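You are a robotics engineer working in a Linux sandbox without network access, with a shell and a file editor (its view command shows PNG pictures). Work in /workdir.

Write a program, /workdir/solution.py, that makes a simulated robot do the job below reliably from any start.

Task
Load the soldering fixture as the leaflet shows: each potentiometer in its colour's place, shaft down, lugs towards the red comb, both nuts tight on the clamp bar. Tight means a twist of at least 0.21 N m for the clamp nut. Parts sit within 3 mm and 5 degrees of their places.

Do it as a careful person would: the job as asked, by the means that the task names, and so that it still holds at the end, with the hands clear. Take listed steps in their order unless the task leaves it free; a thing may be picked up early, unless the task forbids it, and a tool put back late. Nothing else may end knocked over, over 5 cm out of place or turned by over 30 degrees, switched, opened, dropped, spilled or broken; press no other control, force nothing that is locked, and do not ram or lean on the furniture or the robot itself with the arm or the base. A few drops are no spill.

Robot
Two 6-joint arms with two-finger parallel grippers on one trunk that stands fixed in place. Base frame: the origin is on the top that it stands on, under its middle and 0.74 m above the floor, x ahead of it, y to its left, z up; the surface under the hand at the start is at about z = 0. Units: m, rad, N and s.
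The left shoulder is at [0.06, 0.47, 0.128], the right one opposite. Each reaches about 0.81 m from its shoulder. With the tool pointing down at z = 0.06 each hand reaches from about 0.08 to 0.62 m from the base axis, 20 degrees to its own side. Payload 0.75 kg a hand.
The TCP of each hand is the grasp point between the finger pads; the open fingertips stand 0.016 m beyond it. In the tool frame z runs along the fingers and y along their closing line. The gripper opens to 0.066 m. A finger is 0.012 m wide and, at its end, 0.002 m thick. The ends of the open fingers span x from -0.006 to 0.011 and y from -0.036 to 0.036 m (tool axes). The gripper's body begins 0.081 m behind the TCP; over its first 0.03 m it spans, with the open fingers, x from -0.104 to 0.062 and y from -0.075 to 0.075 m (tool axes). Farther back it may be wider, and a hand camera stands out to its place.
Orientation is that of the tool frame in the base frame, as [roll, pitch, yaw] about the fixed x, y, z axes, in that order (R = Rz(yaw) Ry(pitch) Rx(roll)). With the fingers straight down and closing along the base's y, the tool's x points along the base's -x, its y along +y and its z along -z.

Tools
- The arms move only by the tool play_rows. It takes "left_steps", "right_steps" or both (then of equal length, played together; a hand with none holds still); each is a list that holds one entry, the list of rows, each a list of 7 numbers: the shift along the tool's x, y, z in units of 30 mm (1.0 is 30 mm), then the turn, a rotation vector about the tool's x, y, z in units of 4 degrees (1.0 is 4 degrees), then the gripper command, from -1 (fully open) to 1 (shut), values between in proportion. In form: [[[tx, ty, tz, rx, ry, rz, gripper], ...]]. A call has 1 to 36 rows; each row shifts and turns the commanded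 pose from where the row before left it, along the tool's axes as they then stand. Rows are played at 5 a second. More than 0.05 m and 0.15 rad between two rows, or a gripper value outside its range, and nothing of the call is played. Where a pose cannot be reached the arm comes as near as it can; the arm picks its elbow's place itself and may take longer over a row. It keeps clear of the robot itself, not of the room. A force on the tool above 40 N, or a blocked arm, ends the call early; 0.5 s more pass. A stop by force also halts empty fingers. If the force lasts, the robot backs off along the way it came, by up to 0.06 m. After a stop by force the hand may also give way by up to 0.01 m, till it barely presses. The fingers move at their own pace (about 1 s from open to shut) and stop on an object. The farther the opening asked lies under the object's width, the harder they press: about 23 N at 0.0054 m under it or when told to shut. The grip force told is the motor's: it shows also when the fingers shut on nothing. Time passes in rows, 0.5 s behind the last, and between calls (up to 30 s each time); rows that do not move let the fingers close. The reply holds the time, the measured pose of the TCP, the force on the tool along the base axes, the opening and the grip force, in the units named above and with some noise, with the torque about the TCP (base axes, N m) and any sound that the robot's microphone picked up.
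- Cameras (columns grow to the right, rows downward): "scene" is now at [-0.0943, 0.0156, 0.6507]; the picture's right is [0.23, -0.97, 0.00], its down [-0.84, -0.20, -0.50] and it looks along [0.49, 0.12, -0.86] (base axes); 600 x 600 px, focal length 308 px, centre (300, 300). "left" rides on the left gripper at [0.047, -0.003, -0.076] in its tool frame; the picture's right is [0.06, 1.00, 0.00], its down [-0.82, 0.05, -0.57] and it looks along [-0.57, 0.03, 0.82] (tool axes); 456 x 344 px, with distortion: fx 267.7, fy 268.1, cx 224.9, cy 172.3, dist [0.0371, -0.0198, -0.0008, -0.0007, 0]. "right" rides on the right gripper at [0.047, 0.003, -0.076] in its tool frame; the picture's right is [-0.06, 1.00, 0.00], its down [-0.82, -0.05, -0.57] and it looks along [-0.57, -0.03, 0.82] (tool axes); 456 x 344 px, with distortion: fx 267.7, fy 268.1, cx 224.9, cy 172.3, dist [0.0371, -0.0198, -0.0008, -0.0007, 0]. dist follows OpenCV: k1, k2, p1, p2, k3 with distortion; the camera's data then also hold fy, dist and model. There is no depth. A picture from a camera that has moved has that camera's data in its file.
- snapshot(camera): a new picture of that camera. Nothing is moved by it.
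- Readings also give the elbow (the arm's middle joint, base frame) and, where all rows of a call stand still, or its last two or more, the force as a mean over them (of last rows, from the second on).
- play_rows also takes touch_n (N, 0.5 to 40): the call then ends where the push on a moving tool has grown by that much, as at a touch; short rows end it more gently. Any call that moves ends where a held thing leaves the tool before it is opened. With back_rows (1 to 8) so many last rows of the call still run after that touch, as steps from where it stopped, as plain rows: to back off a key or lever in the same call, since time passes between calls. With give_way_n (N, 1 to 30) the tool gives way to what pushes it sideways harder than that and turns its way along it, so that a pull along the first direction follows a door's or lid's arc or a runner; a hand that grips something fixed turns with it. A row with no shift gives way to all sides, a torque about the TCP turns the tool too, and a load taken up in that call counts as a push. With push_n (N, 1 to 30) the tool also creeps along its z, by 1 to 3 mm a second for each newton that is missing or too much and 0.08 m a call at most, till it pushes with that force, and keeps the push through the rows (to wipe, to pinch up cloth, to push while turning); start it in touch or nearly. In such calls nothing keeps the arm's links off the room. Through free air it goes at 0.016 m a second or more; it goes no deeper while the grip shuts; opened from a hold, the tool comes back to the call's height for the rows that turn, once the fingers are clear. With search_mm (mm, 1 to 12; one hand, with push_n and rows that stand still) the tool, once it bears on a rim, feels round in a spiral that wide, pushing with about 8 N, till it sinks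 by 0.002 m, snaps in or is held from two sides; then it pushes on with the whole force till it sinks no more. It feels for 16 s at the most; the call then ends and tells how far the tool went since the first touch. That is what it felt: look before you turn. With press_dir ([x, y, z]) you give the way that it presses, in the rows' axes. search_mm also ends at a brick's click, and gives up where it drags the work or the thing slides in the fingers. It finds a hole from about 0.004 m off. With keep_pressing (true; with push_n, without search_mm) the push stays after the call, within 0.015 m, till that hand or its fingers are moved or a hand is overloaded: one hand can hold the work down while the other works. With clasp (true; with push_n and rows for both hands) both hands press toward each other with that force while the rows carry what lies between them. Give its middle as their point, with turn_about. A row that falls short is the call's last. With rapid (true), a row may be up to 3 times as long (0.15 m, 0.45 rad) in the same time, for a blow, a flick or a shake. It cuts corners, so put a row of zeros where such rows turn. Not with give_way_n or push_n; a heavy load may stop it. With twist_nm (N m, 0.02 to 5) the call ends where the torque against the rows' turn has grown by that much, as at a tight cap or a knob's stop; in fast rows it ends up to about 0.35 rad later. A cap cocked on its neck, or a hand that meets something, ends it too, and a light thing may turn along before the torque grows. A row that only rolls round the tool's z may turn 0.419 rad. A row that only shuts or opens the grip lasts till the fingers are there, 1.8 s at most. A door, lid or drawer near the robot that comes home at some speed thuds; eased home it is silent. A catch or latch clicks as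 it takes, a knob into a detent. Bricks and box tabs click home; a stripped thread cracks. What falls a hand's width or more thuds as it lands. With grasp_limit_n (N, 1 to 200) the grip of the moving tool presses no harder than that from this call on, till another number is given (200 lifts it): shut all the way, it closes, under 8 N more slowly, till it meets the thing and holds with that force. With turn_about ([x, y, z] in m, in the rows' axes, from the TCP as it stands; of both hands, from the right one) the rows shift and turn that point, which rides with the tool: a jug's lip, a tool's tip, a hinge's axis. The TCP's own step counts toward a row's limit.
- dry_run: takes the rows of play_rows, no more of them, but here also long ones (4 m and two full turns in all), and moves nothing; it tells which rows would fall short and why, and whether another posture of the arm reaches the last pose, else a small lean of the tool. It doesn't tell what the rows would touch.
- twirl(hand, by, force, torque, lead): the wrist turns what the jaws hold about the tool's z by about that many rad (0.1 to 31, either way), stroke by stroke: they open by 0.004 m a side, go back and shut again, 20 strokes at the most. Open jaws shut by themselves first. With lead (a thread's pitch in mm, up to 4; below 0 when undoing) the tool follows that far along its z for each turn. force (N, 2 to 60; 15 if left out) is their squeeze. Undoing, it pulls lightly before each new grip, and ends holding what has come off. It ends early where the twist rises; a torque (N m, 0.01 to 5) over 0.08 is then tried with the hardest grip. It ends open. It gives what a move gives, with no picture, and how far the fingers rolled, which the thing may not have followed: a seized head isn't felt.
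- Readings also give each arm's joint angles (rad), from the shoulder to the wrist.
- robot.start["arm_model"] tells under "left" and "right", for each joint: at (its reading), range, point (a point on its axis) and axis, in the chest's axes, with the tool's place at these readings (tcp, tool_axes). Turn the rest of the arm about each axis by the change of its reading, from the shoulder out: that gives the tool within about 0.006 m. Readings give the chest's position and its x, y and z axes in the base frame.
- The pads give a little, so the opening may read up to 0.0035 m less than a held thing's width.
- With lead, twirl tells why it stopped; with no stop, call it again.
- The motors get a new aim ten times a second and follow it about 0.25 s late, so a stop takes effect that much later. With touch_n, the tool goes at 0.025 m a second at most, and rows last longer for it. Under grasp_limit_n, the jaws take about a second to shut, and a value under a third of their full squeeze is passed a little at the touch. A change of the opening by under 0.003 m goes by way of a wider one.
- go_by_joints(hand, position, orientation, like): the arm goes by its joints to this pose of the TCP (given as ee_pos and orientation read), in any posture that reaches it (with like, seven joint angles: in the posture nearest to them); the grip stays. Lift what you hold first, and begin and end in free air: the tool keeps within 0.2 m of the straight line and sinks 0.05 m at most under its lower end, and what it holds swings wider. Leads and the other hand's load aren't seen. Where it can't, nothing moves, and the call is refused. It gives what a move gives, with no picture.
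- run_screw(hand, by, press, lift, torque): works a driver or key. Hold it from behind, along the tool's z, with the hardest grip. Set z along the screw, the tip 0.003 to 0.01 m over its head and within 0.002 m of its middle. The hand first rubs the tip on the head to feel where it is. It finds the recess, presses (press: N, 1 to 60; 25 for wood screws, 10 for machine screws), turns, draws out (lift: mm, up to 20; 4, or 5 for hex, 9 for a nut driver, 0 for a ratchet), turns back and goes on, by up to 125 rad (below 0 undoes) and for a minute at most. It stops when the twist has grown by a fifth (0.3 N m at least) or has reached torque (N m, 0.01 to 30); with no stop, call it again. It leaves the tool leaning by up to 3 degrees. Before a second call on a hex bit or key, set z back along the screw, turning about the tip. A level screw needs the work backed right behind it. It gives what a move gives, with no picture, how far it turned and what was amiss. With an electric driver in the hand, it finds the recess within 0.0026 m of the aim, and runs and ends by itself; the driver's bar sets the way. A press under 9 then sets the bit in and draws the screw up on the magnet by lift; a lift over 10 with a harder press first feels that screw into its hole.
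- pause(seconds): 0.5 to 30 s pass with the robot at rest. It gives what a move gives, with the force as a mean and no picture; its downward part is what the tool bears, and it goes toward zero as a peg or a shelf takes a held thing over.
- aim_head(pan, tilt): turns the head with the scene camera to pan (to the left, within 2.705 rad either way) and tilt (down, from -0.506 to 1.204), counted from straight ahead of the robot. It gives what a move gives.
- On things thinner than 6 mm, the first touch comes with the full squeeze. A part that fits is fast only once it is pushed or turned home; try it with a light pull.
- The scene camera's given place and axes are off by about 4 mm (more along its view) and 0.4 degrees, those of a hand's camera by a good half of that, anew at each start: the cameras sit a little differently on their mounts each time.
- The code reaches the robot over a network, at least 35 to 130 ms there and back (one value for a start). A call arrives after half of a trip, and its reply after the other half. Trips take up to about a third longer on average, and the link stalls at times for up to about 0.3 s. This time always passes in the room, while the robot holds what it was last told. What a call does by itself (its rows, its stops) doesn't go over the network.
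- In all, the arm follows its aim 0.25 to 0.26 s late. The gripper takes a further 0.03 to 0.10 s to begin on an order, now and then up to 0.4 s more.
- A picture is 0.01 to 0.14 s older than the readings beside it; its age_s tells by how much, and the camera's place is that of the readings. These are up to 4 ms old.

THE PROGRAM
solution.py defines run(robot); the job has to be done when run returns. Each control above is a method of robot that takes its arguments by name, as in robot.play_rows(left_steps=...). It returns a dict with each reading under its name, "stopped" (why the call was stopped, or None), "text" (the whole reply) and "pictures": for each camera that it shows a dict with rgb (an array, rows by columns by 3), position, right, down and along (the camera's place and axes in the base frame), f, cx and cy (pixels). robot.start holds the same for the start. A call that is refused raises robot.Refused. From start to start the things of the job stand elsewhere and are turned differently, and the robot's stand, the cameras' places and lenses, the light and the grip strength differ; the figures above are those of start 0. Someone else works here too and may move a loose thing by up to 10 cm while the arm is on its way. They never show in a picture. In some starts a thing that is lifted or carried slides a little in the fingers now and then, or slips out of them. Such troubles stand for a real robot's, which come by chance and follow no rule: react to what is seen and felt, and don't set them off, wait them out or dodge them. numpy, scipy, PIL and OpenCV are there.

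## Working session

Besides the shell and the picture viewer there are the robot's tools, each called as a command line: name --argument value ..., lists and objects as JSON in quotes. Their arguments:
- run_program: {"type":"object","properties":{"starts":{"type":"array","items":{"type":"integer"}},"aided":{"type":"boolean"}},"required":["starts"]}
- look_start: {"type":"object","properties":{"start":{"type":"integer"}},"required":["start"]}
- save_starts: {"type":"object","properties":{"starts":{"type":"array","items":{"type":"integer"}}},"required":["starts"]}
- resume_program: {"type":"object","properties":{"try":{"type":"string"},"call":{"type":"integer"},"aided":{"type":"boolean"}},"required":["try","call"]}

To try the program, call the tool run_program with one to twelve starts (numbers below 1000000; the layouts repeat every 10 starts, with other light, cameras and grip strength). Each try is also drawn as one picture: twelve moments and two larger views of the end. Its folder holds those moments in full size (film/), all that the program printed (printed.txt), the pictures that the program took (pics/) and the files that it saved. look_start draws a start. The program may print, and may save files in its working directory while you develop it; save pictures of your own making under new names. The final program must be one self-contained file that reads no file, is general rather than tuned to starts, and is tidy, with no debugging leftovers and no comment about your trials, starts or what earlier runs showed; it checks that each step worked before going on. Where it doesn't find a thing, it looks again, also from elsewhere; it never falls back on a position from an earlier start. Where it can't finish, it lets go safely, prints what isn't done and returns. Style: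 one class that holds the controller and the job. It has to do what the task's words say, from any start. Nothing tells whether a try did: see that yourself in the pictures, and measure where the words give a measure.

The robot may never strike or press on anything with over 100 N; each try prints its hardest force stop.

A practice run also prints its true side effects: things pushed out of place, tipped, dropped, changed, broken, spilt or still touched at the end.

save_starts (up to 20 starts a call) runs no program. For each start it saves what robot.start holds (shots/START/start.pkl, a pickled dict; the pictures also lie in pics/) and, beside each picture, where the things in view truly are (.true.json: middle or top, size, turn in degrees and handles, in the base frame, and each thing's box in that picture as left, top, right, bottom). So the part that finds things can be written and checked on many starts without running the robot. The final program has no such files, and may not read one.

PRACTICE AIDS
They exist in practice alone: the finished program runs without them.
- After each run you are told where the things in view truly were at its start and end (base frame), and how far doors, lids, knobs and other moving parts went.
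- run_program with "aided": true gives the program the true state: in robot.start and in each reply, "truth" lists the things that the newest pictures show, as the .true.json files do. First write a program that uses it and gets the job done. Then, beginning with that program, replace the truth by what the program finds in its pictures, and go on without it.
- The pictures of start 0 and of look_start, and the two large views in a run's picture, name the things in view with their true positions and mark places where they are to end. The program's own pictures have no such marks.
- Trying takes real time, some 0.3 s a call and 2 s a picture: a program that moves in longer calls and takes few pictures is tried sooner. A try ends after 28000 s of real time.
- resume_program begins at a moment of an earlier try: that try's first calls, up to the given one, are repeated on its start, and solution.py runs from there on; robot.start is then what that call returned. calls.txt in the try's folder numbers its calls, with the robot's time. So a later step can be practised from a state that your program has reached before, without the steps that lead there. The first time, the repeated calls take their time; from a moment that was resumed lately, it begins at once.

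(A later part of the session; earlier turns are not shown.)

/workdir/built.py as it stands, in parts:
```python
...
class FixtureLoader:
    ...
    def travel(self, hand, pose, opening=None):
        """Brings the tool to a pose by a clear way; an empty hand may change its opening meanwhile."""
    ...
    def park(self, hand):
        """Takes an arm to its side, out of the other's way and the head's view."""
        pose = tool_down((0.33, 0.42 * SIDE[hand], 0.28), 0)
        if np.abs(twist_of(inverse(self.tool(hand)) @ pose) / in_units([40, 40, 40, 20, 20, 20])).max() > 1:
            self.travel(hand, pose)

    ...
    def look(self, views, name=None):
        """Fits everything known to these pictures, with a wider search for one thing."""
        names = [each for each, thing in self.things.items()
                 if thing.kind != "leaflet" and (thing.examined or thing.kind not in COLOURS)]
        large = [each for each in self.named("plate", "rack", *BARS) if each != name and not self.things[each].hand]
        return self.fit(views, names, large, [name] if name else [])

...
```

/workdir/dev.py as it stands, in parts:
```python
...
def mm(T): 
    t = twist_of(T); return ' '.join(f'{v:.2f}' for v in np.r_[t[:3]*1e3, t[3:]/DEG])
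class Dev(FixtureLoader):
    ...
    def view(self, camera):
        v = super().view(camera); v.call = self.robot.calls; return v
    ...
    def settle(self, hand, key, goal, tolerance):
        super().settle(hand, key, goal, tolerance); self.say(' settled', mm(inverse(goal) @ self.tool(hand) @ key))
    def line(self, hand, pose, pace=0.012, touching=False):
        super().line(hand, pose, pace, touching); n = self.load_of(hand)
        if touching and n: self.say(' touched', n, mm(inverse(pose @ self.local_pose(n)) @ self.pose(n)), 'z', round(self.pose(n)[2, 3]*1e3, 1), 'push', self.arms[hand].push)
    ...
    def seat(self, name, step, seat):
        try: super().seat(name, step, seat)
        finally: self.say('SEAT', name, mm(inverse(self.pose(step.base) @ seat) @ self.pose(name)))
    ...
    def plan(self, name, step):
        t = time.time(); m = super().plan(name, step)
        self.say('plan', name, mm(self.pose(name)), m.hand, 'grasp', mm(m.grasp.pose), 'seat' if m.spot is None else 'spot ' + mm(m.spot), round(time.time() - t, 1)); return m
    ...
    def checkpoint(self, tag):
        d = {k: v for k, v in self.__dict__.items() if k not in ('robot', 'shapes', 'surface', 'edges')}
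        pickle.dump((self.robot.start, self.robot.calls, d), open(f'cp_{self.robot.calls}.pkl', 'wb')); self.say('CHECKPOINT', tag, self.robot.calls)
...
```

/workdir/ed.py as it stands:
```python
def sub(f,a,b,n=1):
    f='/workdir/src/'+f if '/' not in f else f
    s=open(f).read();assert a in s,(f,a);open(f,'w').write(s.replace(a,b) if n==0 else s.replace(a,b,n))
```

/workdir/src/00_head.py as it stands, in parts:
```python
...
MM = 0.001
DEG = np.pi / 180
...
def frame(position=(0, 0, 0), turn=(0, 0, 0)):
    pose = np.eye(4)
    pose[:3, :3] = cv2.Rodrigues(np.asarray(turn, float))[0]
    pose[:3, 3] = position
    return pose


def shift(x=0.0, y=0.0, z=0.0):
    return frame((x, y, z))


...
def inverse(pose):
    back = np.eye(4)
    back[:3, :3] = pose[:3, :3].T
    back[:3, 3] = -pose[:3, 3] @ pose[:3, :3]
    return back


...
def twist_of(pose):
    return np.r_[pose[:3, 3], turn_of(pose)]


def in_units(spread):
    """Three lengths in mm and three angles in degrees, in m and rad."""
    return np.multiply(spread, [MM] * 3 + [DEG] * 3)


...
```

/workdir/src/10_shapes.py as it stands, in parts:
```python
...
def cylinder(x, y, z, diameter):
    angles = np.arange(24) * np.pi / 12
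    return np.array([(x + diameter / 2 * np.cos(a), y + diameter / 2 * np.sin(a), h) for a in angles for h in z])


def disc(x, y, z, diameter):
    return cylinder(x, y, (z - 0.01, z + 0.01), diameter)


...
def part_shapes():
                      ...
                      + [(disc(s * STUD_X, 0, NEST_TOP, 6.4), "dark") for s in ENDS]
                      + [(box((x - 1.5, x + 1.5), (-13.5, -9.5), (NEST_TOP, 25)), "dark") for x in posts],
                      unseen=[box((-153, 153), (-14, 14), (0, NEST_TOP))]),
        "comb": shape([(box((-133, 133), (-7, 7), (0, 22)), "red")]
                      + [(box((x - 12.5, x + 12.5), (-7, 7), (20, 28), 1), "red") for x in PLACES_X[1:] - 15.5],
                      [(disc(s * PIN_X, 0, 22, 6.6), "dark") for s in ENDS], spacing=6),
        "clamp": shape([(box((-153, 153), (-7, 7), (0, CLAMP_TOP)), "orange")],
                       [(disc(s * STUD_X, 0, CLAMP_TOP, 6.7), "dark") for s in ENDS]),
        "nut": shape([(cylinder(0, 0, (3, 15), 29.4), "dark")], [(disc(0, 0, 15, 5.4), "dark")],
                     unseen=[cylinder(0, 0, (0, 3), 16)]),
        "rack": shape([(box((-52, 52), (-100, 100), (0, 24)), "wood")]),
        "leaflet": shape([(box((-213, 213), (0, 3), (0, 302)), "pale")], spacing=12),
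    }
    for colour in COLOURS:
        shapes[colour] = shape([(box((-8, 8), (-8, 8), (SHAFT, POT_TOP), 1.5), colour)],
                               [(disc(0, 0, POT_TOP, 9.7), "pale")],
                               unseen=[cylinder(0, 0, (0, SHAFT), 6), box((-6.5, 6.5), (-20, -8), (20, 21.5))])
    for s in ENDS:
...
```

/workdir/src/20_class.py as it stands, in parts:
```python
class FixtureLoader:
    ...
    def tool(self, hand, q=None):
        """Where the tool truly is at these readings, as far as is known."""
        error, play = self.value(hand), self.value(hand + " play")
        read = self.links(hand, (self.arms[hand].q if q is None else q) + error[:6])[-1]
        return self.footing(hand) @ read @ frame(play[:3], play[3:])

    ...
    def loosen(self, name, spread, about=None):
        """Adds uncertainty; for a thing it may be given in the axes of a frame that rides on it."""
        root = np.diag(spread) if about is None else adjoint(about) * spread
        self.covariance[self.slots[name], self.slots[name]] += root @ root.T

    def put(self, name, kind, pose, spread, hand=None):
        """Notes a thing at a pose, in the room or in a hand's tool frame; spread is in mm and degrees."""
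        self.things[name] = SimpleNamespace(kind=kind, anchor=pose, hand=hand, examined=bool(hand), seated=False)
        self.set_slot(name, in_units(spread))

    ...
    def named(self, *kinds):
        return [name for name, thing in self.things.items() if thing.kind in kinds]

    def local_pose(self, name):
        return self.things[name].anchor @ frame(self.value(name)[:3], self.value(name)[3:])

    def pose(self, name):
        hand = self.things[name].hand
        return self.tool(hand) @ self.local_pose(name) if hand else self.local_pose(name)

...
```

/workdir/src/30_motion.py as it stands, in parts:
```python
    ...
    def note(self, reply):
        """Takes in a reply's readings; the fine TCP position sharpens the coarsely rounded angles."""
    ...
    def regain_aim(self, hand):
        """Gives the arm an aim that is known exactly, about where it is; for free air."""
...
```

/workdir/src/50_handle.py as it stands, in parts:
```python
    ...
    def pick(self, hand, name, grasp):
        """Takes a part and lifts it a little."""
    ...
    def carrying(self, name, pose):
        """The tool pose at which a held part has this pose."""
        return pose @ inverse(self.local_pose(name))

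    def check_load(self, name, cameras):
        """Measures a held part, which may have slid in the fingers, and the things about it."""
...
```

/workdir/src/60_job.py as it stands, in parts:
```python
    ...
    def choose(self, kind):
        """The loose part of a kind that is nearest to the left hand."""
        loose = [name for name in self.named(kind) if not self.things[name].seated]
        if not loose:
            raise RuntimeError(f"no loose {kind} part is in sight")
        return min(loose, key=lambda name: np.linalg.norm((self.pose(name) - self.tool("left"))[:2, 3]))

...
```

```bash
cd /workdir && cat src/50_handle.py src/60_job.py
```

```text
    # ------------------------------------------------------------------ choosing how to move a part

    @staticmethod
    def other(hand):
        return "right" if hand == "left" else "left"

    def wide(self, name):
        """The opening with which the fingers pass a part's sides."""
        return (WIDTH[self.things[name].kind] + 11) * MM

    def holds(self, hand, name, pose, among, room, rise=0.028, farthest=LIFTING_REACH):
        """The cost of each grasp with which a hand can come down on a part at this pose."""
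        found = {}
        if name == "nest" and self.radius(hand, pose) > farthest:
            return found
        for index in among:
            grasp = grasps(self.things[name].kind)[index]
            tool = pose @ grasp.pose
            if lean_of(tool) > 56 * DEG or abs(tool[2, 1]) > 0.6:
                continue
            q, above = self.reach(hand, tool), self.reach(hand, shift(z=rise) @ tool)
            if q is None or above is None:
                continue
            gaps = self.gaps(hand, q, room, self.wide(name))
            if np.all(gaps > (0.005, 0.001, 0.002)):
                gaps = np.minimum(gaps, self.gaps(hand, above, room, self.wide(name)))
                tight = np.maximum(1 - gaps / (0.018, 0.005, 0.003), 0) @ (4, 5, 2)
                stretched = max(0.9 - above[2], 0) * 5
                if np.all(gaps > (0.005, 0.001, 0.002)):
                    found[index] = (lean_of(tool) / 0.4) ** 2 + tight + stretched + 0.1 * abs(q[5]) + grasp.cost
        return found

    def spots(self, name, hand):
        """Free poses on the table that this hand and the left one reach, the better ones first."""
        kind, cell, corner = self.things[name].kind, 4 * MM, np.array([-0.3, -0.6])
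        free = np.ones((320, 300), np.uint8)
        for pose, body in self.bodies([*SIDE, name]) + [(self.pose("plate"), each) for each in (self.WALLS_BULK, self.CLUTTER_BULK)]:
            for low, high in body.boxes[body.boxes[:, 0, 2] < 0.05]:
                cv2.fillConvexPoly(free, cv2.convexHull(np.int32((apply(pose, box(*zip(low, high)))[:, :2] - corner) / cell)), 0)
        room = cv2.distanceTransform(free, cv2.DIST_L2, 5) * cell
        places = np.array([(x, y, 0) for x, y in product(np.arange(0.05, 0.55, 0.012), np.arange(-0.25, 0.5, 0.012))])
        places = places[self.on_bench(places, 40)]
        radii = np.array([np.linalg.norm((places - self.arms[each].shoulder)[:, :2], axis=1) for each in ("left", hand)])
        strain = np.maximum(np.abs(radii - 0.42) - 0.11, 0).sum(axis=0) / 0.03
        if kind == "nest":
            spare = np.minimum(LIFTING_REACH - radii[0], LOWERING_REACH - radii[1])
            strain = np.where(spare > 0, np.maximum(0.05 - spare, 0) / 0.015, np.inf)
        options = []
        for rest, yaw in product(rests(kind), np.arange(0, 360, 10 if kind in BARS else 45) * DEG):
            outline = apply(spin(z=yaw) @ rest, self.shapes[kind].cloud[::5])
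            column, row = np.int32((places[:, None] + outline)[..., :2] / cell - corner / cell).T
            gap = room[row, column].min(axis=0)
            cost = np.where(gap > 0.012, strain + np.maximum((0.03 if kind in BARS else 0.06) - gap, 0) / 0.01, np.inf)
            cost += self.random.random(len(cost))
            options += [(cost[k], shift(*places[k]) @ spin(z=yaw) @ rest) for k in np.argsort(cost)[:3] if cost[k] < np.inf]
        return [pose for _, pose in sorted(options, key=lambda option: option[0])]

    def plan(self, name, step):
        """The next move of a part: hand, grasp, and either its seat or a spot on the table from which it gets on."""
        kind = self.things[name].kind
        ways = grasps(kind)
        rooms = {hand: self.room(hand, [name, *SIDE]) for hand in SIDE}
        takes = {hand: self.holds(hand, name, self.pose(name), range(len(ways)), rooms[hand]) for hand in SIDE}
        steep = [k for k, way in enumerate(ways) if lean_of(way.pose) < step.lean * DEG + 0.01]
        seats = [(2 * cost + self.blindness(step, seat @ ways[k].pose), k, seat) for seat in step.seats
                 for k, cost in self.holds("left", name, self.pose(step.base) @ seat, steep, rooms["left"], step.rise + 0.012).items()]
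        direct = [(cost + takes["left"][k], k, seat) for cost, k, seat in seats if k in takes["left"]]
        if direct:
            _, k, seat = min(direct, key=lambda option: option[0])
            return SimpleNamespace(hand="left", grasp=ways[k], seat=seat, spot=None)
        stages = [{k: cost for cost, k, _ in sorted(seats, key=lambda option: -option[0])}]
        if kind in COLOURS:
            stages += [{k: 0 for k, way in enumerate(ways) if lean_of(way.pose) < limit * DEG} for limit in (51, 141)]
        for wanted in stages:
            options = [option for hand in SIDE if takes[hand]
                       for option in islice(self.stopovers(name, hand, takes[hand], wanted, rooms), 10)]
            if options:
                _, hand, k, spot = min(options, key=lambda option: option[0])
                return SimpleNamespace(hand=hand, grasp=ways[k], seat=None, spot=spot)
        raise RuntimeError(f"no hand can bring {step.label} to its place")

    def stopovers(self, name, hand, takes, wanted, rooms):
        """Spots where a hand can leave a part so that the left one gets a wanted grasp: cost, hand, grasp, spot."""
        ways = grasps(self.things[name].kind)
        for rank, spot in enumerate(self.spots(name, hand)):
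            onward = [k for k in wanted if lean_of(spot @ ways[k].pose) < 56 * DEG]
            if onward and (puts := self.holds(hand, name, spot, takes, rooms[hand], farthest=LOWERING_REACH)):
                if again := self.holds("left", name, spot, onward, rooms["left"]):
                    k = min(puts, key=lambda k: puts[k] + takes[k])
                    yield puts[k] + takes[k] + min(again[j] + wanted[j] for j in again) + 0.03 * rank, hand, k, spot

    @staticmethod
    def blindness(step, tool):
        """A bar is best held with the camera towards its left end, since the other hand watches the right one."""
        return 2.0 * (step.kind in BARS and tool[0, 0] < 0)

    # ------------------------------------------------------------------ taking and leaving a part

    def confirm(self, hand, name):
        """Checks from just above that a part still lies where it was, and refines that."""
        kind = self.things[name].kind
        self.loosen(name, in_units([0.4, 0.4, 0.2, 0.2, 0.2, 0.3]))
        views = [self.view(camera) for camera in ([hand, "scene"] if kind in BARS else [hand])]
        if self.look(views, name).get(name, 0) < 0.62:
            self.things[name].examined = False
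            raise RuntimeError(f"the {kind} part has been moved")

    def pick(self, hand, name, grasp):
        """Takes a part and lifts it a little."""
        kind, hover = self.things[name].kind, shift(z=0.028)
        self.park(self.other(hand))
        self.travel(hand, hover @ self.pose(name) @ grasp.pose, self.wide(name))
        self.confirm(hand, name)
        key, pose = inverse(grasp.pose) @ grasp.pinch, self.pose(name)
        if np.linalg.norm((pose @ grasp.pinch - self.tool(hand) @ key)[:2, 3]) > 2.5 * MM:
            self.line(hand, shift(z=0.024) @ pose @ grasp.pose)
        self.line(hand, shift(z=1 * MM) @ pose @ grasp.pose)
        if (self.tool(hand) @ key - pose @ grasp.pinch)[2, 3] > 5 * MM:
            raise RuntimeError(f"the fingers met something above the {kind} part")
        self.settle(hand, key, pose @ grasp.pinch, [0.5, 0.35, 0.5, 0.7, 0.7, 0.7])
        self.grip(hand, 0)
        if not -4.5 < self.arms[hand].opening / MM - WIDTH[kind] < 1.5:
            raise RuntimeError(f"the fingers did not shut on the {kind} part")
        pinch = inverse(self.tool(hand)) @ pose @ grasp.pinch
        squared = frame(pinch[:3, 3] * (1, 0, 1), (0, turn_of(pinch)[1], 0))
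        self.put(name, kind, squared @ inverse(grasp.pinch), [0] * 6, hand)
        self.things[name].pinch = grasp.pinch
        self.loosen(name, in_units([0.7, 0.25, 0.5, 0.3, 0.8, 0.3]), grasp.pinch)
        self.line(hand, hover @ self.tool(hand))

    def carrying(self, name, pose):
        """The tool pose at which a held part has this pose."""
        return pose @ inverse(self.local_pose(name))

    def check_load(self, name, cameras):
        """Measures a held part, which may have slid in the fingers, and the things about it."""
        thing, views = self.things[name], [self.view(camera) for camera in cameras]
        self.loosen(name, in_units([2 if thing.kind in BARS else 0.25, 0.05, 0.25, 0.05, 0.5, 0.05]), thing.pinch)
        match = self.look(views, name).get(name, 0)
        if match < 0.72:
            self.loosen(name, in_units([5, 0.3, 4, 0.5, 6, 0.5]), thing.pinch)
            match = self.fit(views, [name], [name]).get(name, 0)
        if match < self.MATCH:
            raise RuntimeError(f"the {thing.kind} part has shifted in the fingers")

    def release(self, name, pose, spread):
        """Lets go of a part that rests at this pose and lifts the hand off it."""
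        hand, kind = self.things[name].hand, self.things[name].kind
        self.grip(hand, self.wide(name))
        self.put(name, kind, pose, spread)
        self.things[name].examined = True
        self.line(hand, shift(z=0.028) @ self.tool(hand))

    def lower(self, name, pose):
        """Sets a held part down on what bears it at this pose. Returns how far above that it stays."""
        hand = self.things[name].hand
        for beyond in (1.2, 3, 5):
            self.line(hand, self.carrying(name, shift(z=-beyond * MM) @ pose), 0.005, touching=True)
            height = (self.pose(name) - pose)[2, 3]
            if height < 0.6 * MM or self.arms[hand].push > 6:
                break
        return height

    def put_down(self, name, spot):
        """Sets a held part on the table."""
        hand, kind = self.things[name].hand, self.things[name].kind
        self.travel(hand, self.carrying(name, shift(z=0.03) @ spot))
        self.check_load(name, [hand, "scene"] if kind in BARS else [hand])
        self.line(hand, self.carrying(name, shift(z=5 * MM) @ spot))
        self.settle(hand, self.local_pose(name), shift(z=4 * MM) @ spot, [3, 3, 2, 0.7, 0.7, 0.7])
        if self.lower(name, spot) > 4 * MM:
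            raise RuntimeError(f"the {kind} part met something on its way down")
        self.release(name, shift(*(self.pose(name) - spot)[:2, 3]) @ spot, [1.5, 1.5, 0.2, 0.2, 0.2, 1])
        self.things[name].examined = False

    # ------------------------------------------------------------------ fitting a part

    def insert(self, name, step, seat):
        """Brings a held part over its pins or hole and dips it till it goes in."""
        cameras, tolerance = ["left"], [0.3, 0.3, 1.2, 0.7, 0.7, 0.7]

        def at(height, aside=(0, 0)):
            return shift(*aside, step.rise + height * MM) @ self.pose(step.base) @ seat

        self.travel("left", self.carrying(name, at(14)))
        if step.kind in BARS:
            cameras, tolerance = ["left", "right", "scene"], [0.3, 0.3, 1.2, 0.6, 0.25, 0.12]
            end = apply(at(0), (STUD_X * MM * seat[0, 0], 0, 0))
            self.face("right", end, 0.17, range(30, 151, 15), (30, 20, 40, 50), [name, "plate", "nest", "comb"])
        self.check_load(name, cameras)
        for attempt in range(9):
            aside = (attempt > 2) * 0.8 * MM * np.array([np.cos(2.4 * attempt), np.sin(2.4 * attempt)])
            self.line("left", self.carrying(name, at(5, aside)), 0.005)
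            self.check_load(name, cameras)
            self.settle("left", self.local_pose(name), at(2.5, aside), tolerance)
            self.line("left", self.carrying(name, at(-step.dip, aside)), 0.003, touching=True)
            if (self.pose(name) - at(2.4 - step.dip))[2, 3] < 0:
                return
            self.line("left", self.carrying(name, at(10)), 0.005, touching=True)
        raise RuntimeError(f"{step.label} did not go in")
    # ------------------------------------------------------------------ the job

    @staticmethod
    def steps():
        """The leaflet's steps: the part, what it sits on and how, the height at which it enters, the tool's most lean."""
        def step(label, kind, base, place, rise, yaws=(0,), lean=30):
            seats = [frame(np.multiply(place, MM), (0, 0, yaw * DEG)) for yaw in yaws]
            return SimpleNamespace(label=label, kind=kind, base=base, seats=seats, rise=rise * MM, lean=lean, part=None,
                                   dip=5)
        clamp_seat = NEST_TOP + POT_TOP - SHAFT
        listed = [step("the nest bar", "nest", "plate", (0, 0, PLATE_TOP), STUD_TOP - PLATE_TOP),
                  step("the comb", "comb", "plate", (0, PIN_Y, PLATE_TOP), PIN_TOP - PLATE_TOP, (0, 180))]
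        listed += [step(f"the {colour} potentiometer for place {k + 1}", colour, "nest", (x, 0, NEST_TOP - SHAFT), SHAFT, lean=40)
                   for colour in COLOURS for k, x in enumerate(PLACES_X) if PLACE_COLOURS[k] == colour]
        listed.append(step("the clamp bar", "clamp", "nest", (0, 0, clamp_seat), STUD_TOP - PLATE_TOP - clamp_seat, (0, 180)))
        return listed + [step(f"the {side} nut", "nut", "clamp", (-s * STUD_X, 0, CLAMP_TOP),
                              STUD_TOP - PLATE_TOP - clamp_seat - CLAMP_TOP, range(0, 360, 90), 0) for side, s in SIDE.items()]

    def prepare(self):
        """Finds the fixture and all about it, and calibrates both arms."""
        start = self.note(self.robot.start)
        for hand in SIDE:
            self.fit_fingers(self.make_view(hand, start["pictures"][hand]))
        view = self.make_view("scene", start["pictures"]["scene"])
        if not self.find_block(view, "plate"):
            raise RuntimeError("the fixture's plate is not in sight")
        self.put("plate", "plate", self.pose("plate"), [0] * 6)
        self.find_leaflet(view)
        self.find_block(view, "rack")
        for hand in ("right", "left"):
            self.park(hand)
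        self.survey()
        for hand in ("right", "left"):
            self.calibrate(hand)
            self.park("right")

    def choose(self, kind):
        """The loose part of a kind that is nearest to the left hand."""
        loose = [name for name in self.named(kind) if not self.things[name].seated]
        if not loose:
            raise RuntimeError(f"no loose {kind} part is in sight")
        return min(loose, key=lambda name: np.linalg.norm((self.pose(name) - self.tool("left"))[:2, 3]))

    def load(self, step):
        """Brings a part to its seat, by way of the table if it must be turned over or handed across."""
        name = self.choose(step.kind)
        for _ in range(5):
            if step.kind in COLOURS and not self.things[name].examined:
                self.examine(name)
            move = self.plan(name, step)
            self.pick(move.hand, name, move.grasp)
            if move.spot is None:
                self.insert(name, step, move.seat)
                return self.tighten(name, step, move.seat) if step.kind == "nut" else self.seat(name, step, move.seat)
            self.put_down(name, move.spot)
        raise RuntimeError(f"{step.label} does not come to hand")

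    def seat(self, name, step, seat):
        """Lowers a part that has gone in to its seat, lets go and checks how it sits."""
        if self.lower(name, self.pose(step.base) @ seat) > 6 * MM:
            raise RuntimeError(f"{step.label} does not go down to its seat")
        self.release(name, self.pose(step.base) @ seat, [0.5, 0.5, 1, 1.5, 1.5, 2] if step.kind in COLOURS else [0.4, 0.4, 0.3, 0.5, 0.1, 0.2])
        match = self.look([self.view("left")], name).get(name, 0)
        error = twist_of(inverse(self.pose(step.base) @ seat) @ self.pose(name))
        if match < self.MATCH or np.any(np.abs(error) > in_units([2, 2, 2.2, 4, 4, 4.3])):
            raise RuntimeError(f"{step.label} does not sit right")
        self.things[name].seated, step.part = True, name
```

```bash
cd /workdir && cat build.py dev.py e2.py ed.py replay.py t7.py; ls runs; ls runs/013_start0 | head -50
```

```text
import sys,glob
s=''.join(open(f).read() for f in sorted(glob.glob('/workdir/src/[0-9]*.py')))
for f in sys.argv[1:]: s+='\n'+open(f).read()
compile(s,'s','exec');open('/workdir/solution.py','w').write(s)

# ---------------------------------------------------------------- development only
import pickle, time, os, traceback, functools
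np.set_printoptions(precision=2, suppress=True, linewidth=200)
class Recorder:
    def __init__(self, robot, start=None, calls=0):
        self._r = robot; self.log = []; self.start = start or robot.start; self.Refused = robot.Refused; self.calls = calls; self.t = 0; self.last = robot.start
    def __getattr__(self, name):
        f = getattr(self._r, name)
        def call(**k):
            self.calls += 1
            try: r = f(**k)
            except self.Refused as e:
                self.log.append((name, k, {'refused': str(e)})); print('REFUSED', name, e); raise
            self.t = r.get('t', self.t)
            if 't' in r: self.last = r
            if r.get('stopped') or name == 'twirl' or 'sound' in r.get('text', '') or 'heard' in r.get('text', ''):
                print('   !!', name, [l for l in r['text'].splitlines() if not l.startswith(('left_', 'right_', 'chest', 'head', 'left joints', 'right joints'))])
            self.log.append((name, k, r)); return r
        return call
    def save(self):
        pickle.dump((self.start, self.log), open('log.pkl', 'wb'))
def overlay(L, view, sc=2):
    im = cv2.resize((255*(view.rgb.clip(0,255)/255)**0.7).astype(np.uint8)[...,::-1], None, fx=sc, fy=sc, interpolation=cv2.INTER_CUBIC)
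    for e in L.edges:
        if e.view is view:
            for i, p in enumerate(e.pixel):
                ok = e.trust[i] > 0.2 and abs(e.miss[i]) < e.rough[i]
                cv2.circle(im, tuple(np.int32(((p+.5)*sc-.5)*16).tolist()), 12, (0,255,0) if ok else (0,0,255), -1, cv2.LINE_AA, 4)
    return im
def mm(T): 
    t = twist_of(T); return ' '.join(f'{v:.2f}' for v in np.r_[t[:3]*1e3, t[3:]/DEG])
class Dev(FixtureLoader):
    fits = 0
    def say(self, *a): print(f'[{self.robot.calls} {self.robot.t:.0f}s]', *a, flush=True)
    def view(self, camera):
        v = super().view(camera); v.call = self.robot.calls; return v
    def fit(self, views, names, *s):
        before = {h: self.tool(h) for h in SIDE}; loc = {n: self.local_pose(n) for n in names if self.things[n].hand}
        m = super().fit(views, names, *s); self.fits += 1
        cams = [v.camera for v in views]
        self.say('  fit', self.fits, cams, {k: round(float(x), 2) for k, x in m.items()},
                 *[f'd{h[0]} {mm(inverse(before[h]) @ self.tool(h))}' for h in SIDE if h in cams],
                 *[f'| in hand {mm(inverse(p) @ self.local_pose(n))}' for n, p in loc.items() if 'finger' not in n])
        for v in views: cv2.imwrite(f'f{self.fits:03d}_{v.camera}.jpg', overlay(self, v), [cv2.IMWRITE_JPEG_QUALITY, 88])
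        return m
    def glide(self, hand, path, touching=False):
        super().glide(hand, path, touching)
        self.say('  glide', hand[0], len(path), 'touch' if touching else '', 'dq', (self.arms[hand].q - path[-1])*1e3, 'miss mm', ((self.tool(hand) - self.tool(hand, path[-1]))[:3, 3])*1e3, 'F', self.robot.last[hand + '_wrist_force'])
    def settle(self, hand, key, goal, tolerance):
        super().settle(hand, key, goal, tolerance); self.say(' settled', mm(inverse(goal) @ self.tool(hand) @ key))
    def line(self, hand, pose, pace=0.012, touching=False):
        super().line(hand, pose, pace, touching); n = self.load_of(hand)
        if touching and n: self.say(' touched', n, mm(inverse(pose @ self.local_pose(n)) @ self.pose(n)), 'z', round(self.pose(n)[2, 3]*1e3, 1), 'push', self.arms[hand].push)
    def release(self, name, pose, spread):
        self.say('release', name, mm(inverse(pose) @ self.pose(name))); super().release(name, pose, spread)
    def seat(self, name, step, seat):
        try: super().seat(name, step, seat)
        finally: self.say('SEAT', name, mm(inverse(self.pose(step.base) @ seat) @ self.pose(name)))
    def grip(self, hand, opening):
        super().grip(hand, opening); self.say('  grip', hand, opening, self.arms[hand].opening, self.robot.last[hand + '_grip_force'])
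    def plan(self, name, step):
        t = time.time(); m = super().plan(name, step)
        self.say('plan', name, mm(self.pose(name)), m.hand, 'grasp', mm(m.grasp.pose), 'seat' if m.spot is None else 'spot ' + mm(m.spot), round(time.time() - t, 1)); return m
    def route(self, hand, goal, opening, margin):
        t = time.time(); r = super().route(hand, goal, opening, margin)
        self.say('  route', hand, margin, r and len(r), self.tool(hand, goal)[:3, 3]*1e3, goal, round(time.time() - t, 1)); return r
    def checkpoint(self, tag):
        d = {k: v for k, v in self.__dict__.items() if k not in ('robot', 'shapes', 'surface', 'edges')}
        pickle.dump((self.robot.start, self.robot.calls, d), open(f'cp_{self.robot.calls}.pkl', 'wb')); self.say('CHECKPOINT', tag, self.robot.calls)
def revive(robot, path):
    start, calls, d = pickle.load(open(path, 'rb')); R = Recorder(robot, start, calls); L = Dev(R); L.__dict__.update(d); return L
def run(robot):
    L = revive(robot, RESUME) if RESUME else Dev(Recorder(robot))
    try: experiment(L)
    except Exception: print(traceback.format_exc())
    L.robot.save()
RESUME='/workdir/runs/013_start0/cp_346.pkl'
def experiment(L):
    L.note(L.robot._r.start)
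    step=L.todo[11];name=L.choose(step.kind)
    move=L.plan(name,step);L.pick(move.hand,name,move.grasp);seat=move.seat
    at=lambda h,x=0,y=0,a=0: shift(z=h)@L.pose(step.base)@seat@frame((x*MM,y*MM,0),(0,0,a*DEG))
    L.travel('left',L.carrying(name,at(step.rise+0.014)))
    cams=['left']
    L.check_load(name,cams)
    L.line('left',L.carrying(name,at(step.rise+0.005)),0.005)
    L.check_load(name,cams)
    L.checkpoint('above')
    for x,y,a in [(0,0,0),(0,1.2,0),(0,-1.2,0),(1.2,0,0),(-1.2,0,0),(2.5,0,0),(0,0,0)]:
        L.line('left',L.carrying(name,at(step.rise+0.005)),0.005)
        L.check_load(name,cams)
        L.settle('left',L.local_pose(name),at(step.rise+0.0025,x,y,a),[.3,.3,1.2,.7,.7,5])
        b=mm(inverse(at(step.rise))@L.pose(name))
        L.line('left',L.carrying(name,at(step.rise-0.005,x,y,a)),0.003,touching=True)
        print('TRY',x,y,a,'from',b,'to',mm(inverse(at(step.rise))@L.pose(name)),L.robot.last['left_wrist_force'],L.robot.last['left_wrist_torque'])
        L.check_load(name,cams);L.view('scene');L.checkpoint('down')
        L.line('left',L.carrying(name,at(step.rise+0.010)),0.005,touching=True)
def sub(f,a,b,n=1):
    f='/workdir/src/'+f if '/' not in f else f
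    s=open(f).read();assert a in s,(f,a);open(f,'w').write(s.replace(a,b) if n==0 else s.replace(a,b,n))
"""replay(run, cp) -> Dev controller on a fake robot that hands out the logged replies."""
import pickle,sys,glob,os
import numpy as np
_src=''.join(open(f).read() for f in sorted(glob.glob('/workdir/src/[0-9]*.py')))+open('/workdir/dev.py').read()
for a,b in eval(os.environ.get('SUBS','[]')):
    assert a in _src,a
    _src=_src.replace(a,b)
exec(_src)
class Fake:
    class Refused(Exception): pass
    def __init__(s,start,log): s.start=start;s.log=log;s.i=0;s.L=None;s.lastmove=None;s.grip={}
    def move(s,**k):
        for h in SIDE:
            if h+'_steps' in k:
                g=k[h+'_steps'][0][-1][6]
                if (g>0.99)!=s.grip.get(h,False):
                    j=next((j for j in range(s.i,len(s.log)) if h+'_steps' in s.log[j][1] and (s.log[j][1][h+'_steps'][0][-1][6]>0.99)==(g>0.99)),None)
                    if j is not None: s.i=j;s.grip[h]=g>0.99;s.i+=1;s.lastmove=s.log[j][2];return s.lastmove
                if s.i<len(s.log) and h+'_steps' in s.log[s.i][1] and (s.log[s.i][1][h+'_steps'][0][-1][6]>0.99)!=(g>0.99): return s.lastmove
        if s.i<len(s.log) and s.log[s.i][0]!='snapshot': s.lastmove=s.log[s.i][2];s.i+=1
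        return s.lastmove
    play_rows=go_by_joints=twirl=pause=aim_head=move
    def snapshot(s,camera):
        while s.log[s.i][0]!='snapshot': s.lastmove=s.log[s.i][2];s.i+=1
        if s.lastmove: s.L.note(s.lastmove)
        r=s.log[s.i][2];s.i+=1;assert camera in r['pictures'],(camera,s.i);return r
def replay(run,cp=None,skip=0):
    start,log=pickle.load(open(f'/workdir/runs/{run}/log.pkl','rb'));F=Fake(start,log[skip:])
    if skip: F.lastmove=next(r for n,k,r in log[skip-1::-1] if n!='snapshot')
    L=revive(F,'/workdir/runs/'+cp) if cp else Dev(Recorder(F));F.L=L
    os.makedirs('/workdir/tmp/rp',exist_ok=True);os.chdir('/workdir/tmp/rp');return L
from t3 import *
import sys
def mm(T):
    t = twist_of(T); return ' '.join(f'{v:.0f}' for v in np.r_[t[:3]*1e3, t[3:]/DEG])
for i in map(int,sys.argv[1:]):
    L,v,E=setup(start(i));print('== start',i)
    T=truth(i)
    for n in L.named(*COLOURS):
        t=min((t for t in T if 'potent' in t['name']),key=lambda t:np.linalg.norm(L.pose(n)[:2,3]-t['centre'][:2]))
        L.put(n,L.things[n].kind,frame(L.pose(n)[:3,3],(0,0,t['yaw']*DEG)),[1]*6);L.things[n].examined=True
    for h in SIDE: L.arms[h].q=L.reach(h,tool_down((0.33,0.42*SIDE[h],.28),0))
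    for step in L.steps():
        n=L.choose(step.kind)
        for k in range(3):
            t0=time.time()
            try: m=L.plan(n,step)
            except RuntimeError as e: print('  FAIL',n,mm(L.pose(n)),e);m=SimpleNamespace(spot=None,seat=step.seats[0]);break
            t1=time.time();goal=m.spot if m.spot is not None else L.pose(step.base)@m.seat
            h=m.hand;A=L.arms[h];q0=A.q
            q1=L.reach(h,shift(z=.028)@L.pose(n)@m.grasp.pose);r1=[len(L.route(h,q1,.066,.018) or [])]
            A.q=q1;src=L.pose(n);L.put(n,step.kind,inverse(m.grasp.pose),[1]*6,h)
            q2=L.reach(h,shift(z=.03 if m.spot is not None else step.rise+.012)@goal@m.grasp.pose)
            for mg in(.018,.009,.004):
                r1.append(len(L.route(h,q2,WIDTH[step.kind]*MM,mg) or []))
                if r1[-1]:break
            A.q=q2 if h=='left' else q0
            print(' ',n,mm(src),h,'lean',round(lean_of(src@m.grasp.pose)/DEG),'->','seat' if m.spot is None else mm(m.spot),'roll',q1[5].round(1),q2[5].round(1),'routes',r1,round(t1-t0,1),round(time.time()-t1,1))
            L.put(n,step.kind,goal,[1]*6);L.things[n].examined=True
            if m.spot is None:break
            L.arms['left'].q=L.reach('left',tool_down((0.33,0.42,.28),0))
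        L.put(n,step.kind,L.pose(step.base)@m.seat,[1]*6);L.things[n].examined=L.things[n].seated=True
002_start4
003_start0
004_start0
005_start0
006_start0
007_start0
008_start0
009_start0
010_start0
011_start0
012_start0
013_start0
014_start0
calls.txt
cp_110.pkl
cp_132.pkl
cp_170.pkl
cp_192.pkl
cp_21.pkl
cp_219.pkl
cp_242.pkl
cp_258.pkl
cp_278.pkl
cp_301.pkl
cp_346.pkl
cp_68.pkl
f001_left.jpg
f002_right.jpg
f003_scene.jpg
f004_scene.jpg
f005_scene.jpg
f006_scene.jpg
f007_scene.jpg
f008_scene.jpg
f009_scene.jpg
f010_scene.jpg
f011_scene.jpg
f012_right.jpg
f013_right.jpg
f014_right.jpg
f015_right.jpg
f016_left.jpg
f017_left.jpg
f018_left.jpg
f019_left.jpg
f020_right.jpg
f020_scene.jpg
f021_right.jpg
f021_scene.jpg
f022_left.jpg
f022_scene.jpg
f023_left.jpg
f023_right.jpg
f023_scene.jpg
f024_left.jpg
f024_right.jpg
f024_scene.jpg
f025_left.jpg
f026_right.jpg
f026_scene.jpg
f027_right.jpg
f027_scene.jpg
f028_left.jpg
```

```bash
cd /workdir && python - <<'E'
from ed import sub
sub('10_shapes.py','cylinder(0, 0, (3, 15), 29.4), "dark")], [(disc(0, 0, 15, 5.4), "dark")]','cylinder(0, 0, (3.5, 15), 29.4), "dark")], [(disc(0, 0, 15, 6.4), "dark")]')
sub('10_shapes.py','unseen=[cylinder(0, 0, (0, 3), 16)]','unseen=[cylinder(0, 0, (0, 3.5), 16)]')
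E
python build.py dev.py e2.py
```

```text
(no output)
```

resume_program --try "013_start0" --call 346

```text
start 0: the program ran to its end; ended at 648 s after 81 calls; force stops 0; side effects: row nut1 is still touched; picture: runs/015_start0/film.png
truly, at the start (base frame, m): nest bar middle [0.205, -0.105, 0.013], turned -4.0 degrees; clamp bar middle [0.225, -0.197, 0.007], turned 13.0 degrees; lead comb middle [0.294, -0.278, 0.014], turned -177.0 degrees; green potentiometer middle [0.141, 0.342, 0.016], turned 21.0 degrees; green potentiometer middle [0.395, 0.313, 0.016], turned 61.0 degrees; blue potentiometer middle [0.352, 0.523, 0.016], turned 94.0 degrees; green potentiometer middle [0.389, 0.175, 0.016], turned 38.0 degrees; blue potentiometer middle [0.44, 0.332, 0.016], turned -13.0 degrees; blue potentiometer middle [0.343, 0.28, 0.016], turned 44.0 degrees; green potentiometer middle [0.247, 0.542, 0.016], turned 86.0 degrees; blue potentiometer middle [0.157, 0.233, 0.016], turned -151.0 degrees; clamp nut middle [0.138, 0.082, 0.008], turned 68.0 degrees; clamp nut middle [0.377, 0.122, 0.008], turned 94.0 degrees; thumb nut middle [0.403, -0.468, 0.008], turned 90.0 degrees; thumb nut middle [0.338, -0.468, 0.008], turned 90.0 degrees; spacer middle [0.273, -0.468, 0.017], turned 90.0 degrees
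truly, at the end (base frame, m): nest bar middle [0.298, 0.129, 0.025], turned -90.0 degrees; clamp bar middle [0.298, 0.13, 0.053], turned -90.0 degrees; lead comb middle [0.233, 0.13, 0.026], turned 90.0 degrees; green potentiometer middle [0.293, 0.145, 0.03], turned -90.0 degrees; green potentiometer middle [0.293, 0.206, 0.03], turned -90.0 degrees; blue potentiometer middle [0.292, 0.02, 0.03], turned -89.0 degrees; green potentiometer middle [0.293, 0.238, 0.03], turned -90.0 degrees; blue potentiometer middle [0.292, 0.083, 0.03], turned -90.0 degrees; blue potentiometer middle [0.292, 0.114, 0.03], turned -90.0 degrees; green potentiometer middle [0.292, 0.052, 0.03], turned -89.0 degrees; blue potentiometer middle [0.292, 0.176, 0.03], turned -90.0 degrees; clamp nut middle [0.138, 0.082, 0.008], turned 68.0 degrees; clamp nut middle [0.297, 0.272, 0.084], turned 81.0 degrees; potentiometer rack middle [0.288, 0.405, 0.012], turned -90.0 degrees; dimmer board middle [0.308, -0.365, 0.029], turned 0.0 degrees; spacer middle [0.273, -0.468, 0.017], turned 90.0 degrees
.26 0.13 3.1 ] miss mm [-0.03  0.69 -1.32] F [-0.1, -0.5, -0.3]
[413 634s]   glide l 1  dq [6.63 6.39 0.22 0.52 5.14 4.98] miss mm [ 0.33  2.57 -2.11] F [1.6, -1.9, -1.0]
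[413 634s]  settled 0.00 2.85 -1.85 0.10 0.16 -0.08
[414 636s]   glide l 5 touch dq [  7.22 -14.12  -1.8    1.29   5.09   7.12] miss mm [1.72 1.86 4.96] F [-3.2, 3.3, 16.6]
[414 636s]  touched nut 9 1.93 1.75 4.98 -0.32 -0.53 -0.02 z 67.5 push 16.6
TRY 2.5 0 0 from 2.51 2.85 0.65 0.10 0.16 -0.08 to 4.41 1.75 -0.02 -0.32 -0.53 -0.02 [-3.2, 3.3, 16.6] [0.1, 0.2, 0.0]
[415 636s]   fit 111 ['left'] {'plate': 0.27, 'rack': 1.0, 'nest': 0.75, 'comb': 0.91, 'clamp': 0.76, 'nut 9': 0.92} dl -0.22 0.05 0.08 0.01 0.04 -0.04 | in hand -0.09 0.03 0.03 0.01 0.20 0.04
[416 636s] CHECKPOINT down 416
[417 638s]   glide l 5 touch dq [ 6.14  1.44 -0.27  1.93  0.24  5.91] miss mm [ 1.43  1.78 -0.38] F [-0.1, 0.1, -2.2]
[417 638s]  touched nut 9 1.43 1.83 -0.39 0.14 -0.00 -0.04 z 77.2 push -2.2
[418 640s]   glide l 4  dq [ 0.25 -0.7  -3.25  2.05  2.8  -0.54] miss mm [ 0.71 -0.02  1.1 ] F [-0.8, -0.8, 1.2]
[419 640s]   fit 112 ['left'] {'plate': 0.07, 'rack': 1.0, 'nest': 0.77, 'comb': 0.5, 'clamp': 0.73, 'nut 9': 0.99} dl 0.12 0.04 -0.15 -0.03 0.06 0.02 | in hand 0.02 -0.01 0.04 -0.05 0.02 -0.01
[420 641s]   glide l 1  dq [-1.55 -5.28  5.81 -3.15 -4.8   2.46] miss mm [-1.3  -0.29  0.12] F [0.3, -0.1, 0.6]
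[421 642s]   glide l 1  dq [ 0.51  4.77 -0.53  0.07  3.36  2.81] miss mm [-0.4   0.57 -1.38] F [0.1, 0.5, 1.2]
[422 643s]   glide l 1  dq [ 1.58 -1.14  1.   10.32 -3.96 -3.12] miss mm [1.84 1.44 0.15] F [3.1, -1.6, -0.3]
[423 644s]   glide l 1  dq [-0.9  -0.13  1.76  6.39 -0.15  0.63] miss mm [ 0.1   0.99 -0.41] F [2.8, -1.4, -0.4]
[423 644s]  settled 0.16 1.08 -0.65 0.27 -0.03 -0.39
[424 646s]   glide l 5 touch dq [ 0.69 -9.43 -2.45 -0.19  7.62  3.55] miss mm [-0.09  0.33  3.6 ] F [-2.6, 2.7, 17.6]
[424 646s]  touched nut 9 -0.01 0.28 3.60 -0.15 -0.19 -0.15 z 66.1 push 17.6
TRY 0 0 0 from 0.17 1.08 1.85 0.27 -0.03 -0.39 to -0.03 0.27 -1.40 -0.15 -0.19 -0.15 [-2.6, 2.7, 17.6] [0.16, 0.14, 0.02]
[425 646s]   fit 113 ['left'] {'plate': 0.53, 'rack': 1.0, 'nest': 0.59, 'comb': 0.53, 'clamp': 0.38, 'nut 9': 0.99} dl -0.04 0.05 -0.00 0.01 0.01 0.03 | in hand -0.02 0.02 -0.08 0.11 0.15 -0.01
[426 646s] CHECKPOINT down 426
[427 648s]   glide l 5 touch dq [ 0.72  1.49  2.46 -1.29  0.24  2.96] miss mm [-0.71  0.58 -1.15] F [0.4, -0.2, -2.1]
[427 648s]  touched nut 9 -0.79 0.62 -1.16 0.11 0.23 -0.10 z 76.4 push -2.1
```

```bash
cd /workdir && grep -E "TRY|CHECK|fit |plan" runs/015_start0/printed.txt | cut -c1-260
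```

```text
[346 0s] plan nut 9 372.28 122.34 -0.00 0.01 0.04 -0.03 left grasp -0.00 0.00 21.00 46.59 173.87 -0.00 seat 0.8
[349 573s]   fit 97 ['left'] {'plate': 1.0, 'nut 9': 0.87} dl 0.08 -0.32 0.17 0.01 0.04 0.03
[359 585s]   fit 98 ['left'] {'plate': 0.05, 'rack': 1.0, 'nest': 0.78, 'comb': 0.69, 'clamp': 0.7, 'nut 9': 0.96} dl 0.14 -0.46 0.01 0.03 0.18 -0.10 | in hand 2.21 -0.98 -0.43 -0.20 -0.30 0.23
[361 587s]   fit 99 ['left'] {'plate': 0.11, 'rack': 0.98, 'nest': 0.79, 'comb': 0.63, 'clamp': 0.56, 'nut 9': 0.91} dl -0.03 0.09 0.15 -0.03 0.07 0.02 | in hand 0.06 -0.03 -0.09 -0.06 -0.03 0.18
[361 587s] CHECKPOINT above 361
[363 588s]   fit 100 ['left'] {'plate': 0.17, 'rack': 1.0, 'nest': 0.73, 'comb': 0.54, 'clamp': 0.48, 'nut 9': 0.96} dl 0.13 -0.05 0.05 -0.01 0.03 -0.01 | in hand -0.02 0.02 0.01 0.01 0.09 0.19
TRY 0 0 0 from -0.13 -0.47 2.59 0.24 1.10 0.13 to 0.48 -0.04 -1.85 -0.14 -0.13 0.23 [-2.2, 2.8, 16.6] [0.11, 0.12, 0.02]
[369 593s]   fit 101 ['left'] {'plate': 0.34, 'rack': 0.99, 'nest': 0.88, 'comb': 0.76, 'clamp': 0.3, 'nut 9': 0.97} dl 0.06 0.01 -0.03 -0.04 0.02 0.02 | in hand -0.53 0.26 -0.01 0.05 0.41 0.29
[370 593s] CHECKPOINT down 370
[373 596s]   fit 102 ['left'] {'plate': 0.25, 'rack': 1.0, 'nest': 0.74, 'comb': 0.58, 'clamp': 0.44, 'nut 9': 0.97} dl -0.07 0.06 0.18 -0.02 0.02 0.01 | in hand -0.15 0.04 0.24 -0.12 -0.02 0.26
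TRY 0 1.2 0 from 0.17 0.87 2.04 -0.58 -0.41 0.55 to 1.83 1.67 0.04 -0.32 -0.63 -0.17 [-0.9, 3.4, 14.3] [0.05, 0.12, -0.03]
[379 602s]   fit 103 ['left'] {'plate': 0.38, 'rack': 1.0, 'nest': 0.67, 'comb': 0.72, 'clamp': 0.75, 'nut 9': 0.95} dl 0.07 -0.20 0.03 0.03 0.04 -0.04 | in hand 0.36 -0.29 0.08 -0.27 -0.38 0.12
[380 602s] CHECKPOINT down 380
[383 606s]   fit 104 ['left'] {'plate': 0.27, 'rack': 1.0, 'nest': 0.75, 'comb': 0.64, 'clamp': 0.48, 'nut 9': 0.97} dl -0.08 0.04 0.05 0.01 0.01 -0.02 | in hand -0.71 0.39 -0.22 0.32 0.56 0.08
TRY 0 -1.2 0 from 0.36 -1.00 1.80 -0.16 0.02 0.08 to 1.80 -3.24 -0.61 -0.34 -0.70 -0.01 [-1.2, 2.3, 16.6] [0.1, 0.11, -0.01]
[388 610s]   fit 105 ['left'] {'plate': 0.15, 'rack': 1.0, 'nest': 0.78, 'comb': 0.82, 'clamp': 0.7, 'nut 9': 0.91} dl 0.01 -0.03 -0.20 0.05 0.01 -0.04 | in hand -0.18 0.08 0.11 0.45 0.78 0.05
[389 610s] CHECKPOINT down 389
[392 614s]   fit 106 ['left'] {'plate': 0.26, 'rack': 1.0, 'nest': 0.79, 'comb': 0.7, 'clamp': 0.53, 'nut 9': 0.98} dl -0.00 -0.09 -0.18 0.02 0.01 0.05 | in hand -0.16 0.10 0.19 0.25 0.32 0.07
TRY 1.2 0 0 from 1.28 0.01 1.31 0.48 0.47 0.69 to 0.47 0.05 -1.07 0.03 0.18 0.22 [-4.0, 4.7, 18.3] [0.13, 0.2, 0.04]
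[395 617s]   fit 107 ['left'] {'plate': 0.35, 'rack': 1.0, 'nest': 0.67, 'comb': 0.6, 'clamp': 0.3, 'nut 9': 0.98} dl 0.14 -0.05 0.20 0.01 0.02 -0.01 | in hand -0.40 0.23 -0.16 -0.04 -0.01 0.01
[396 617s] CHECKPOINT down 396
[399 621s]   fit 108 ['left'] {'plate': 0.31, 'rack': 1.0, 'nest': 0.73, 'comb': 0.67, 'clamp': 0.4, 'nut 9': 0.97} dl -0.12 0.20 0.13 -0.02 -0.01 0.02 | in hand -0.01 -0.01 0.03 -0.08 -0.10 0.01
TRY -1.2 0 0 from -1.93 0.00 2.09 -0.68 0.08 -0.55 to -0.06 0.77 -1.36 -0.27 -0.63 -0.41 [-2.4, 3.5, 13.9] [0.09, 0.16, 0.03]
[405 627s]   fit 109 ['left'] {'plate': 0.35, 'rack': 1.0, 'nest': 0.52, 'comb': 0.51, 'clamp': 0.38, 'nut 9': 0.99} dl 0.34 -0.35 0.09 0.02 0.02 0.00 | in hand 0.28 -0.14 0.01 0.23 0.41 0.04
[406 627s] CHECKPOINT down 406
[409 630s]   fit 110 ['left'] {'plate': 0.19, 'rack': 1.0, 'nest': 0.71, 'comb': 0.52, 'clamp': 0.36, 'nut 9': 0.93} dl -0.05 -0.03 -0.16 0.03 0.01 -0.03 | in hand 0.07 -0.04 -0.14 0.06 0.11 0.05
TRY 2.5 0 0 from 2.51 2.85 0.65 0.10 0.16 -0.08 to 4.41 1.75 -0.02 -0.32 -0.53 -0.02 [-3.2, 3.3, 16.6] [0.1, 0.2, 0.0]
[415 636s]   fit 111 ['left'] {'plate': 0.27, 'rack': 1.0, 'nest': 0.75, 'comb': 0.91, 'clamp': 0.76, 'nut 9': 0.92} dl -0.22 0.05 0.08 0.01 0.04 -0.04 | in hand -0.09 0.03 0.03 0.01 0.20 0.04
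[416 636s] CHECKPOINT down 416
[419 640s]   fit 112 ['left'] {'plate': 0.07, 'rack': 1.0, 'nest': 0.77, 'comb': 0.5, 'clamp': 0.73, 'nut 9': 0.99} dl 0.12 0.04 -0.15 -0.03 0.06 0.02 | in hand 0.02 -0.01 0.04 -0.05 0.02 -0.01
TRY 0 0 0 from 0.17 1.08 1.85 0.27 -0.03 -0.39 to -0.03 0.27 -1.40 -0.15 -0.19 -0.15 [-2.6, 2.7, 17.6] [0.16, 0.14, 0.02]
[425 646s]   fit 113 ['left'] {'plate': 0.53, 'rack': 1.0, 'nest': 0.59, 'comb': 0.53, 'clamp': 0.38, 'nut 9': 0.99} dl -0.04 0.05 -0.00 0.01 0.01 0.03 | in hand -0.02 0.02 -0.08 0.11 0.15 -0.01
[426 646s] CHECKPOINT down 426
```

View /workdir/runs/015_start0/f113_left.jpg

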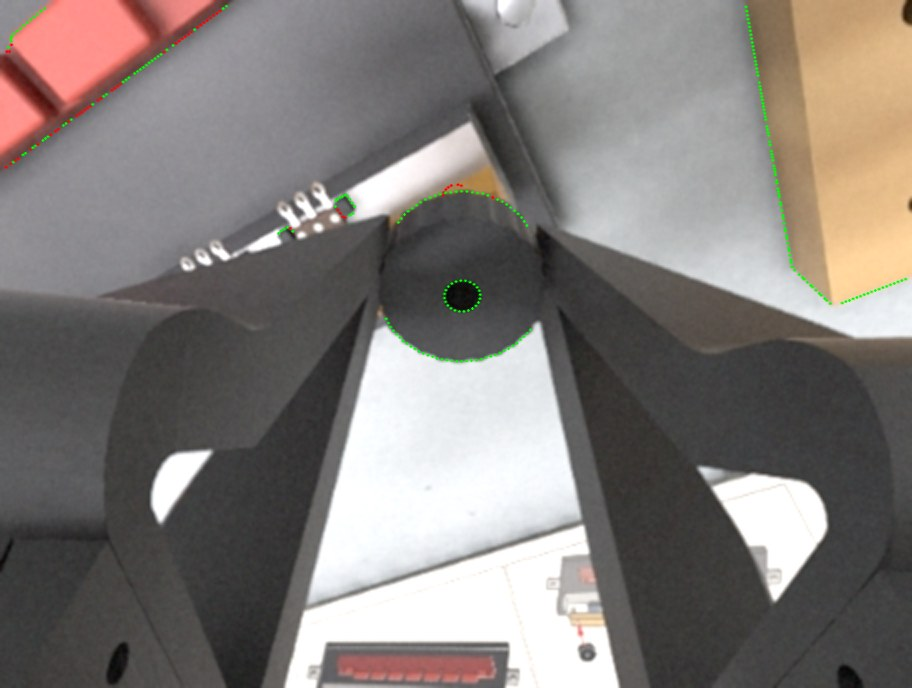

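```bash
cd /workdir && cat > e3.py <<'E'
RESUME='/workdir/runs/013_start0/cp_346.pkl'
def experiment(L):
    L.note(L.robot._r.start)
    for n in L.named('nut'): L.loosen(n,in_units([3,3,0,0,0,0]))
    for step in L.todo[11:13]:
        name=L.choose(step.kind)
        move=L.plan(name,step);L.pick(move.hand,name,move.grasp);seat=move.seat
        at=lambda h,x=0,y=0,a=0: shift(z=h)@L.pose(step.base)@seat@frame((x*MM,y*MM,0),(0,0,a*DEG))
        L.travel('left',L.carrying(name,at(step.rise+0.014)))
        cams=['left']
        L.check_load(name,cams)
        for k in range(5):
            L.line('left',L.carrying(name,at(step.rise+0.005)),0.005)
            L.check_load(name,cams)
            L.settle('left',L.local_pose(name),at(step.rise+0.0025),[.3,.3,1.2,.7,.7,5])
            b=mm(inverse(at(step.rise))@L.pose(name))
            L.line('left',L.carrying(name,at(step.rise-0.004)),0.003,touching=True)
            e=twist_of(inverse(at(step.rise))@L.pose(name))/MM
            print('TRY from',b,'to',mm(inverse(at(step.rise))@L.pose(name)),L.robot.last['left_wrist_force'],L.robot.last['left_wrist_torque'])
            if e[2]<-0.7 and np.hypot(*e[:2])<1.3: break
            L.line('left',L.carrying(name,at(step.rise+0.010)),0.005,touching=True)
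        L.checkpoint('down')
        t0=L.tool('left')
        for k in range(4):
            r=L.note(L.robot.twirl(hand='left',by=31,lead=1,torque=0.3))
            print('TWIRL',r['text'],{k:v for k,v in r.items() if k not in('text','pictures')})
            print(' tool vs seat',mm(inverse(at(0))@L.tool('left')),'q',L.arms['left'].q)
            L.view('left');L.view('scene')
            if r['stopped']: break
        L.arms['left'].aim_known=False
        L.put(name,'nut',at(0),[.5,.5,3,.5,.5,.05]);L.things[name].seated=True
        L.look([L.view('left')],name);print('NUT',mm(inverse(at(0))@L.pose(name)))
        L.checkpoint('twirled')
        L.robot.play_rows(left_steps=[[[0,0,-0.5,0,0,0,-0.3]]*2]);L.note(L.robot.last);L.arms['left'].grip=-0.3
        L.regain_aim('left')
        L.look([L.view('left')],name);print('NUT',mm(inverse(at(0))@L.pose(name)))
    L.park('left')
E
python build.py dev.py e3.py
```

```text
(no output)
```

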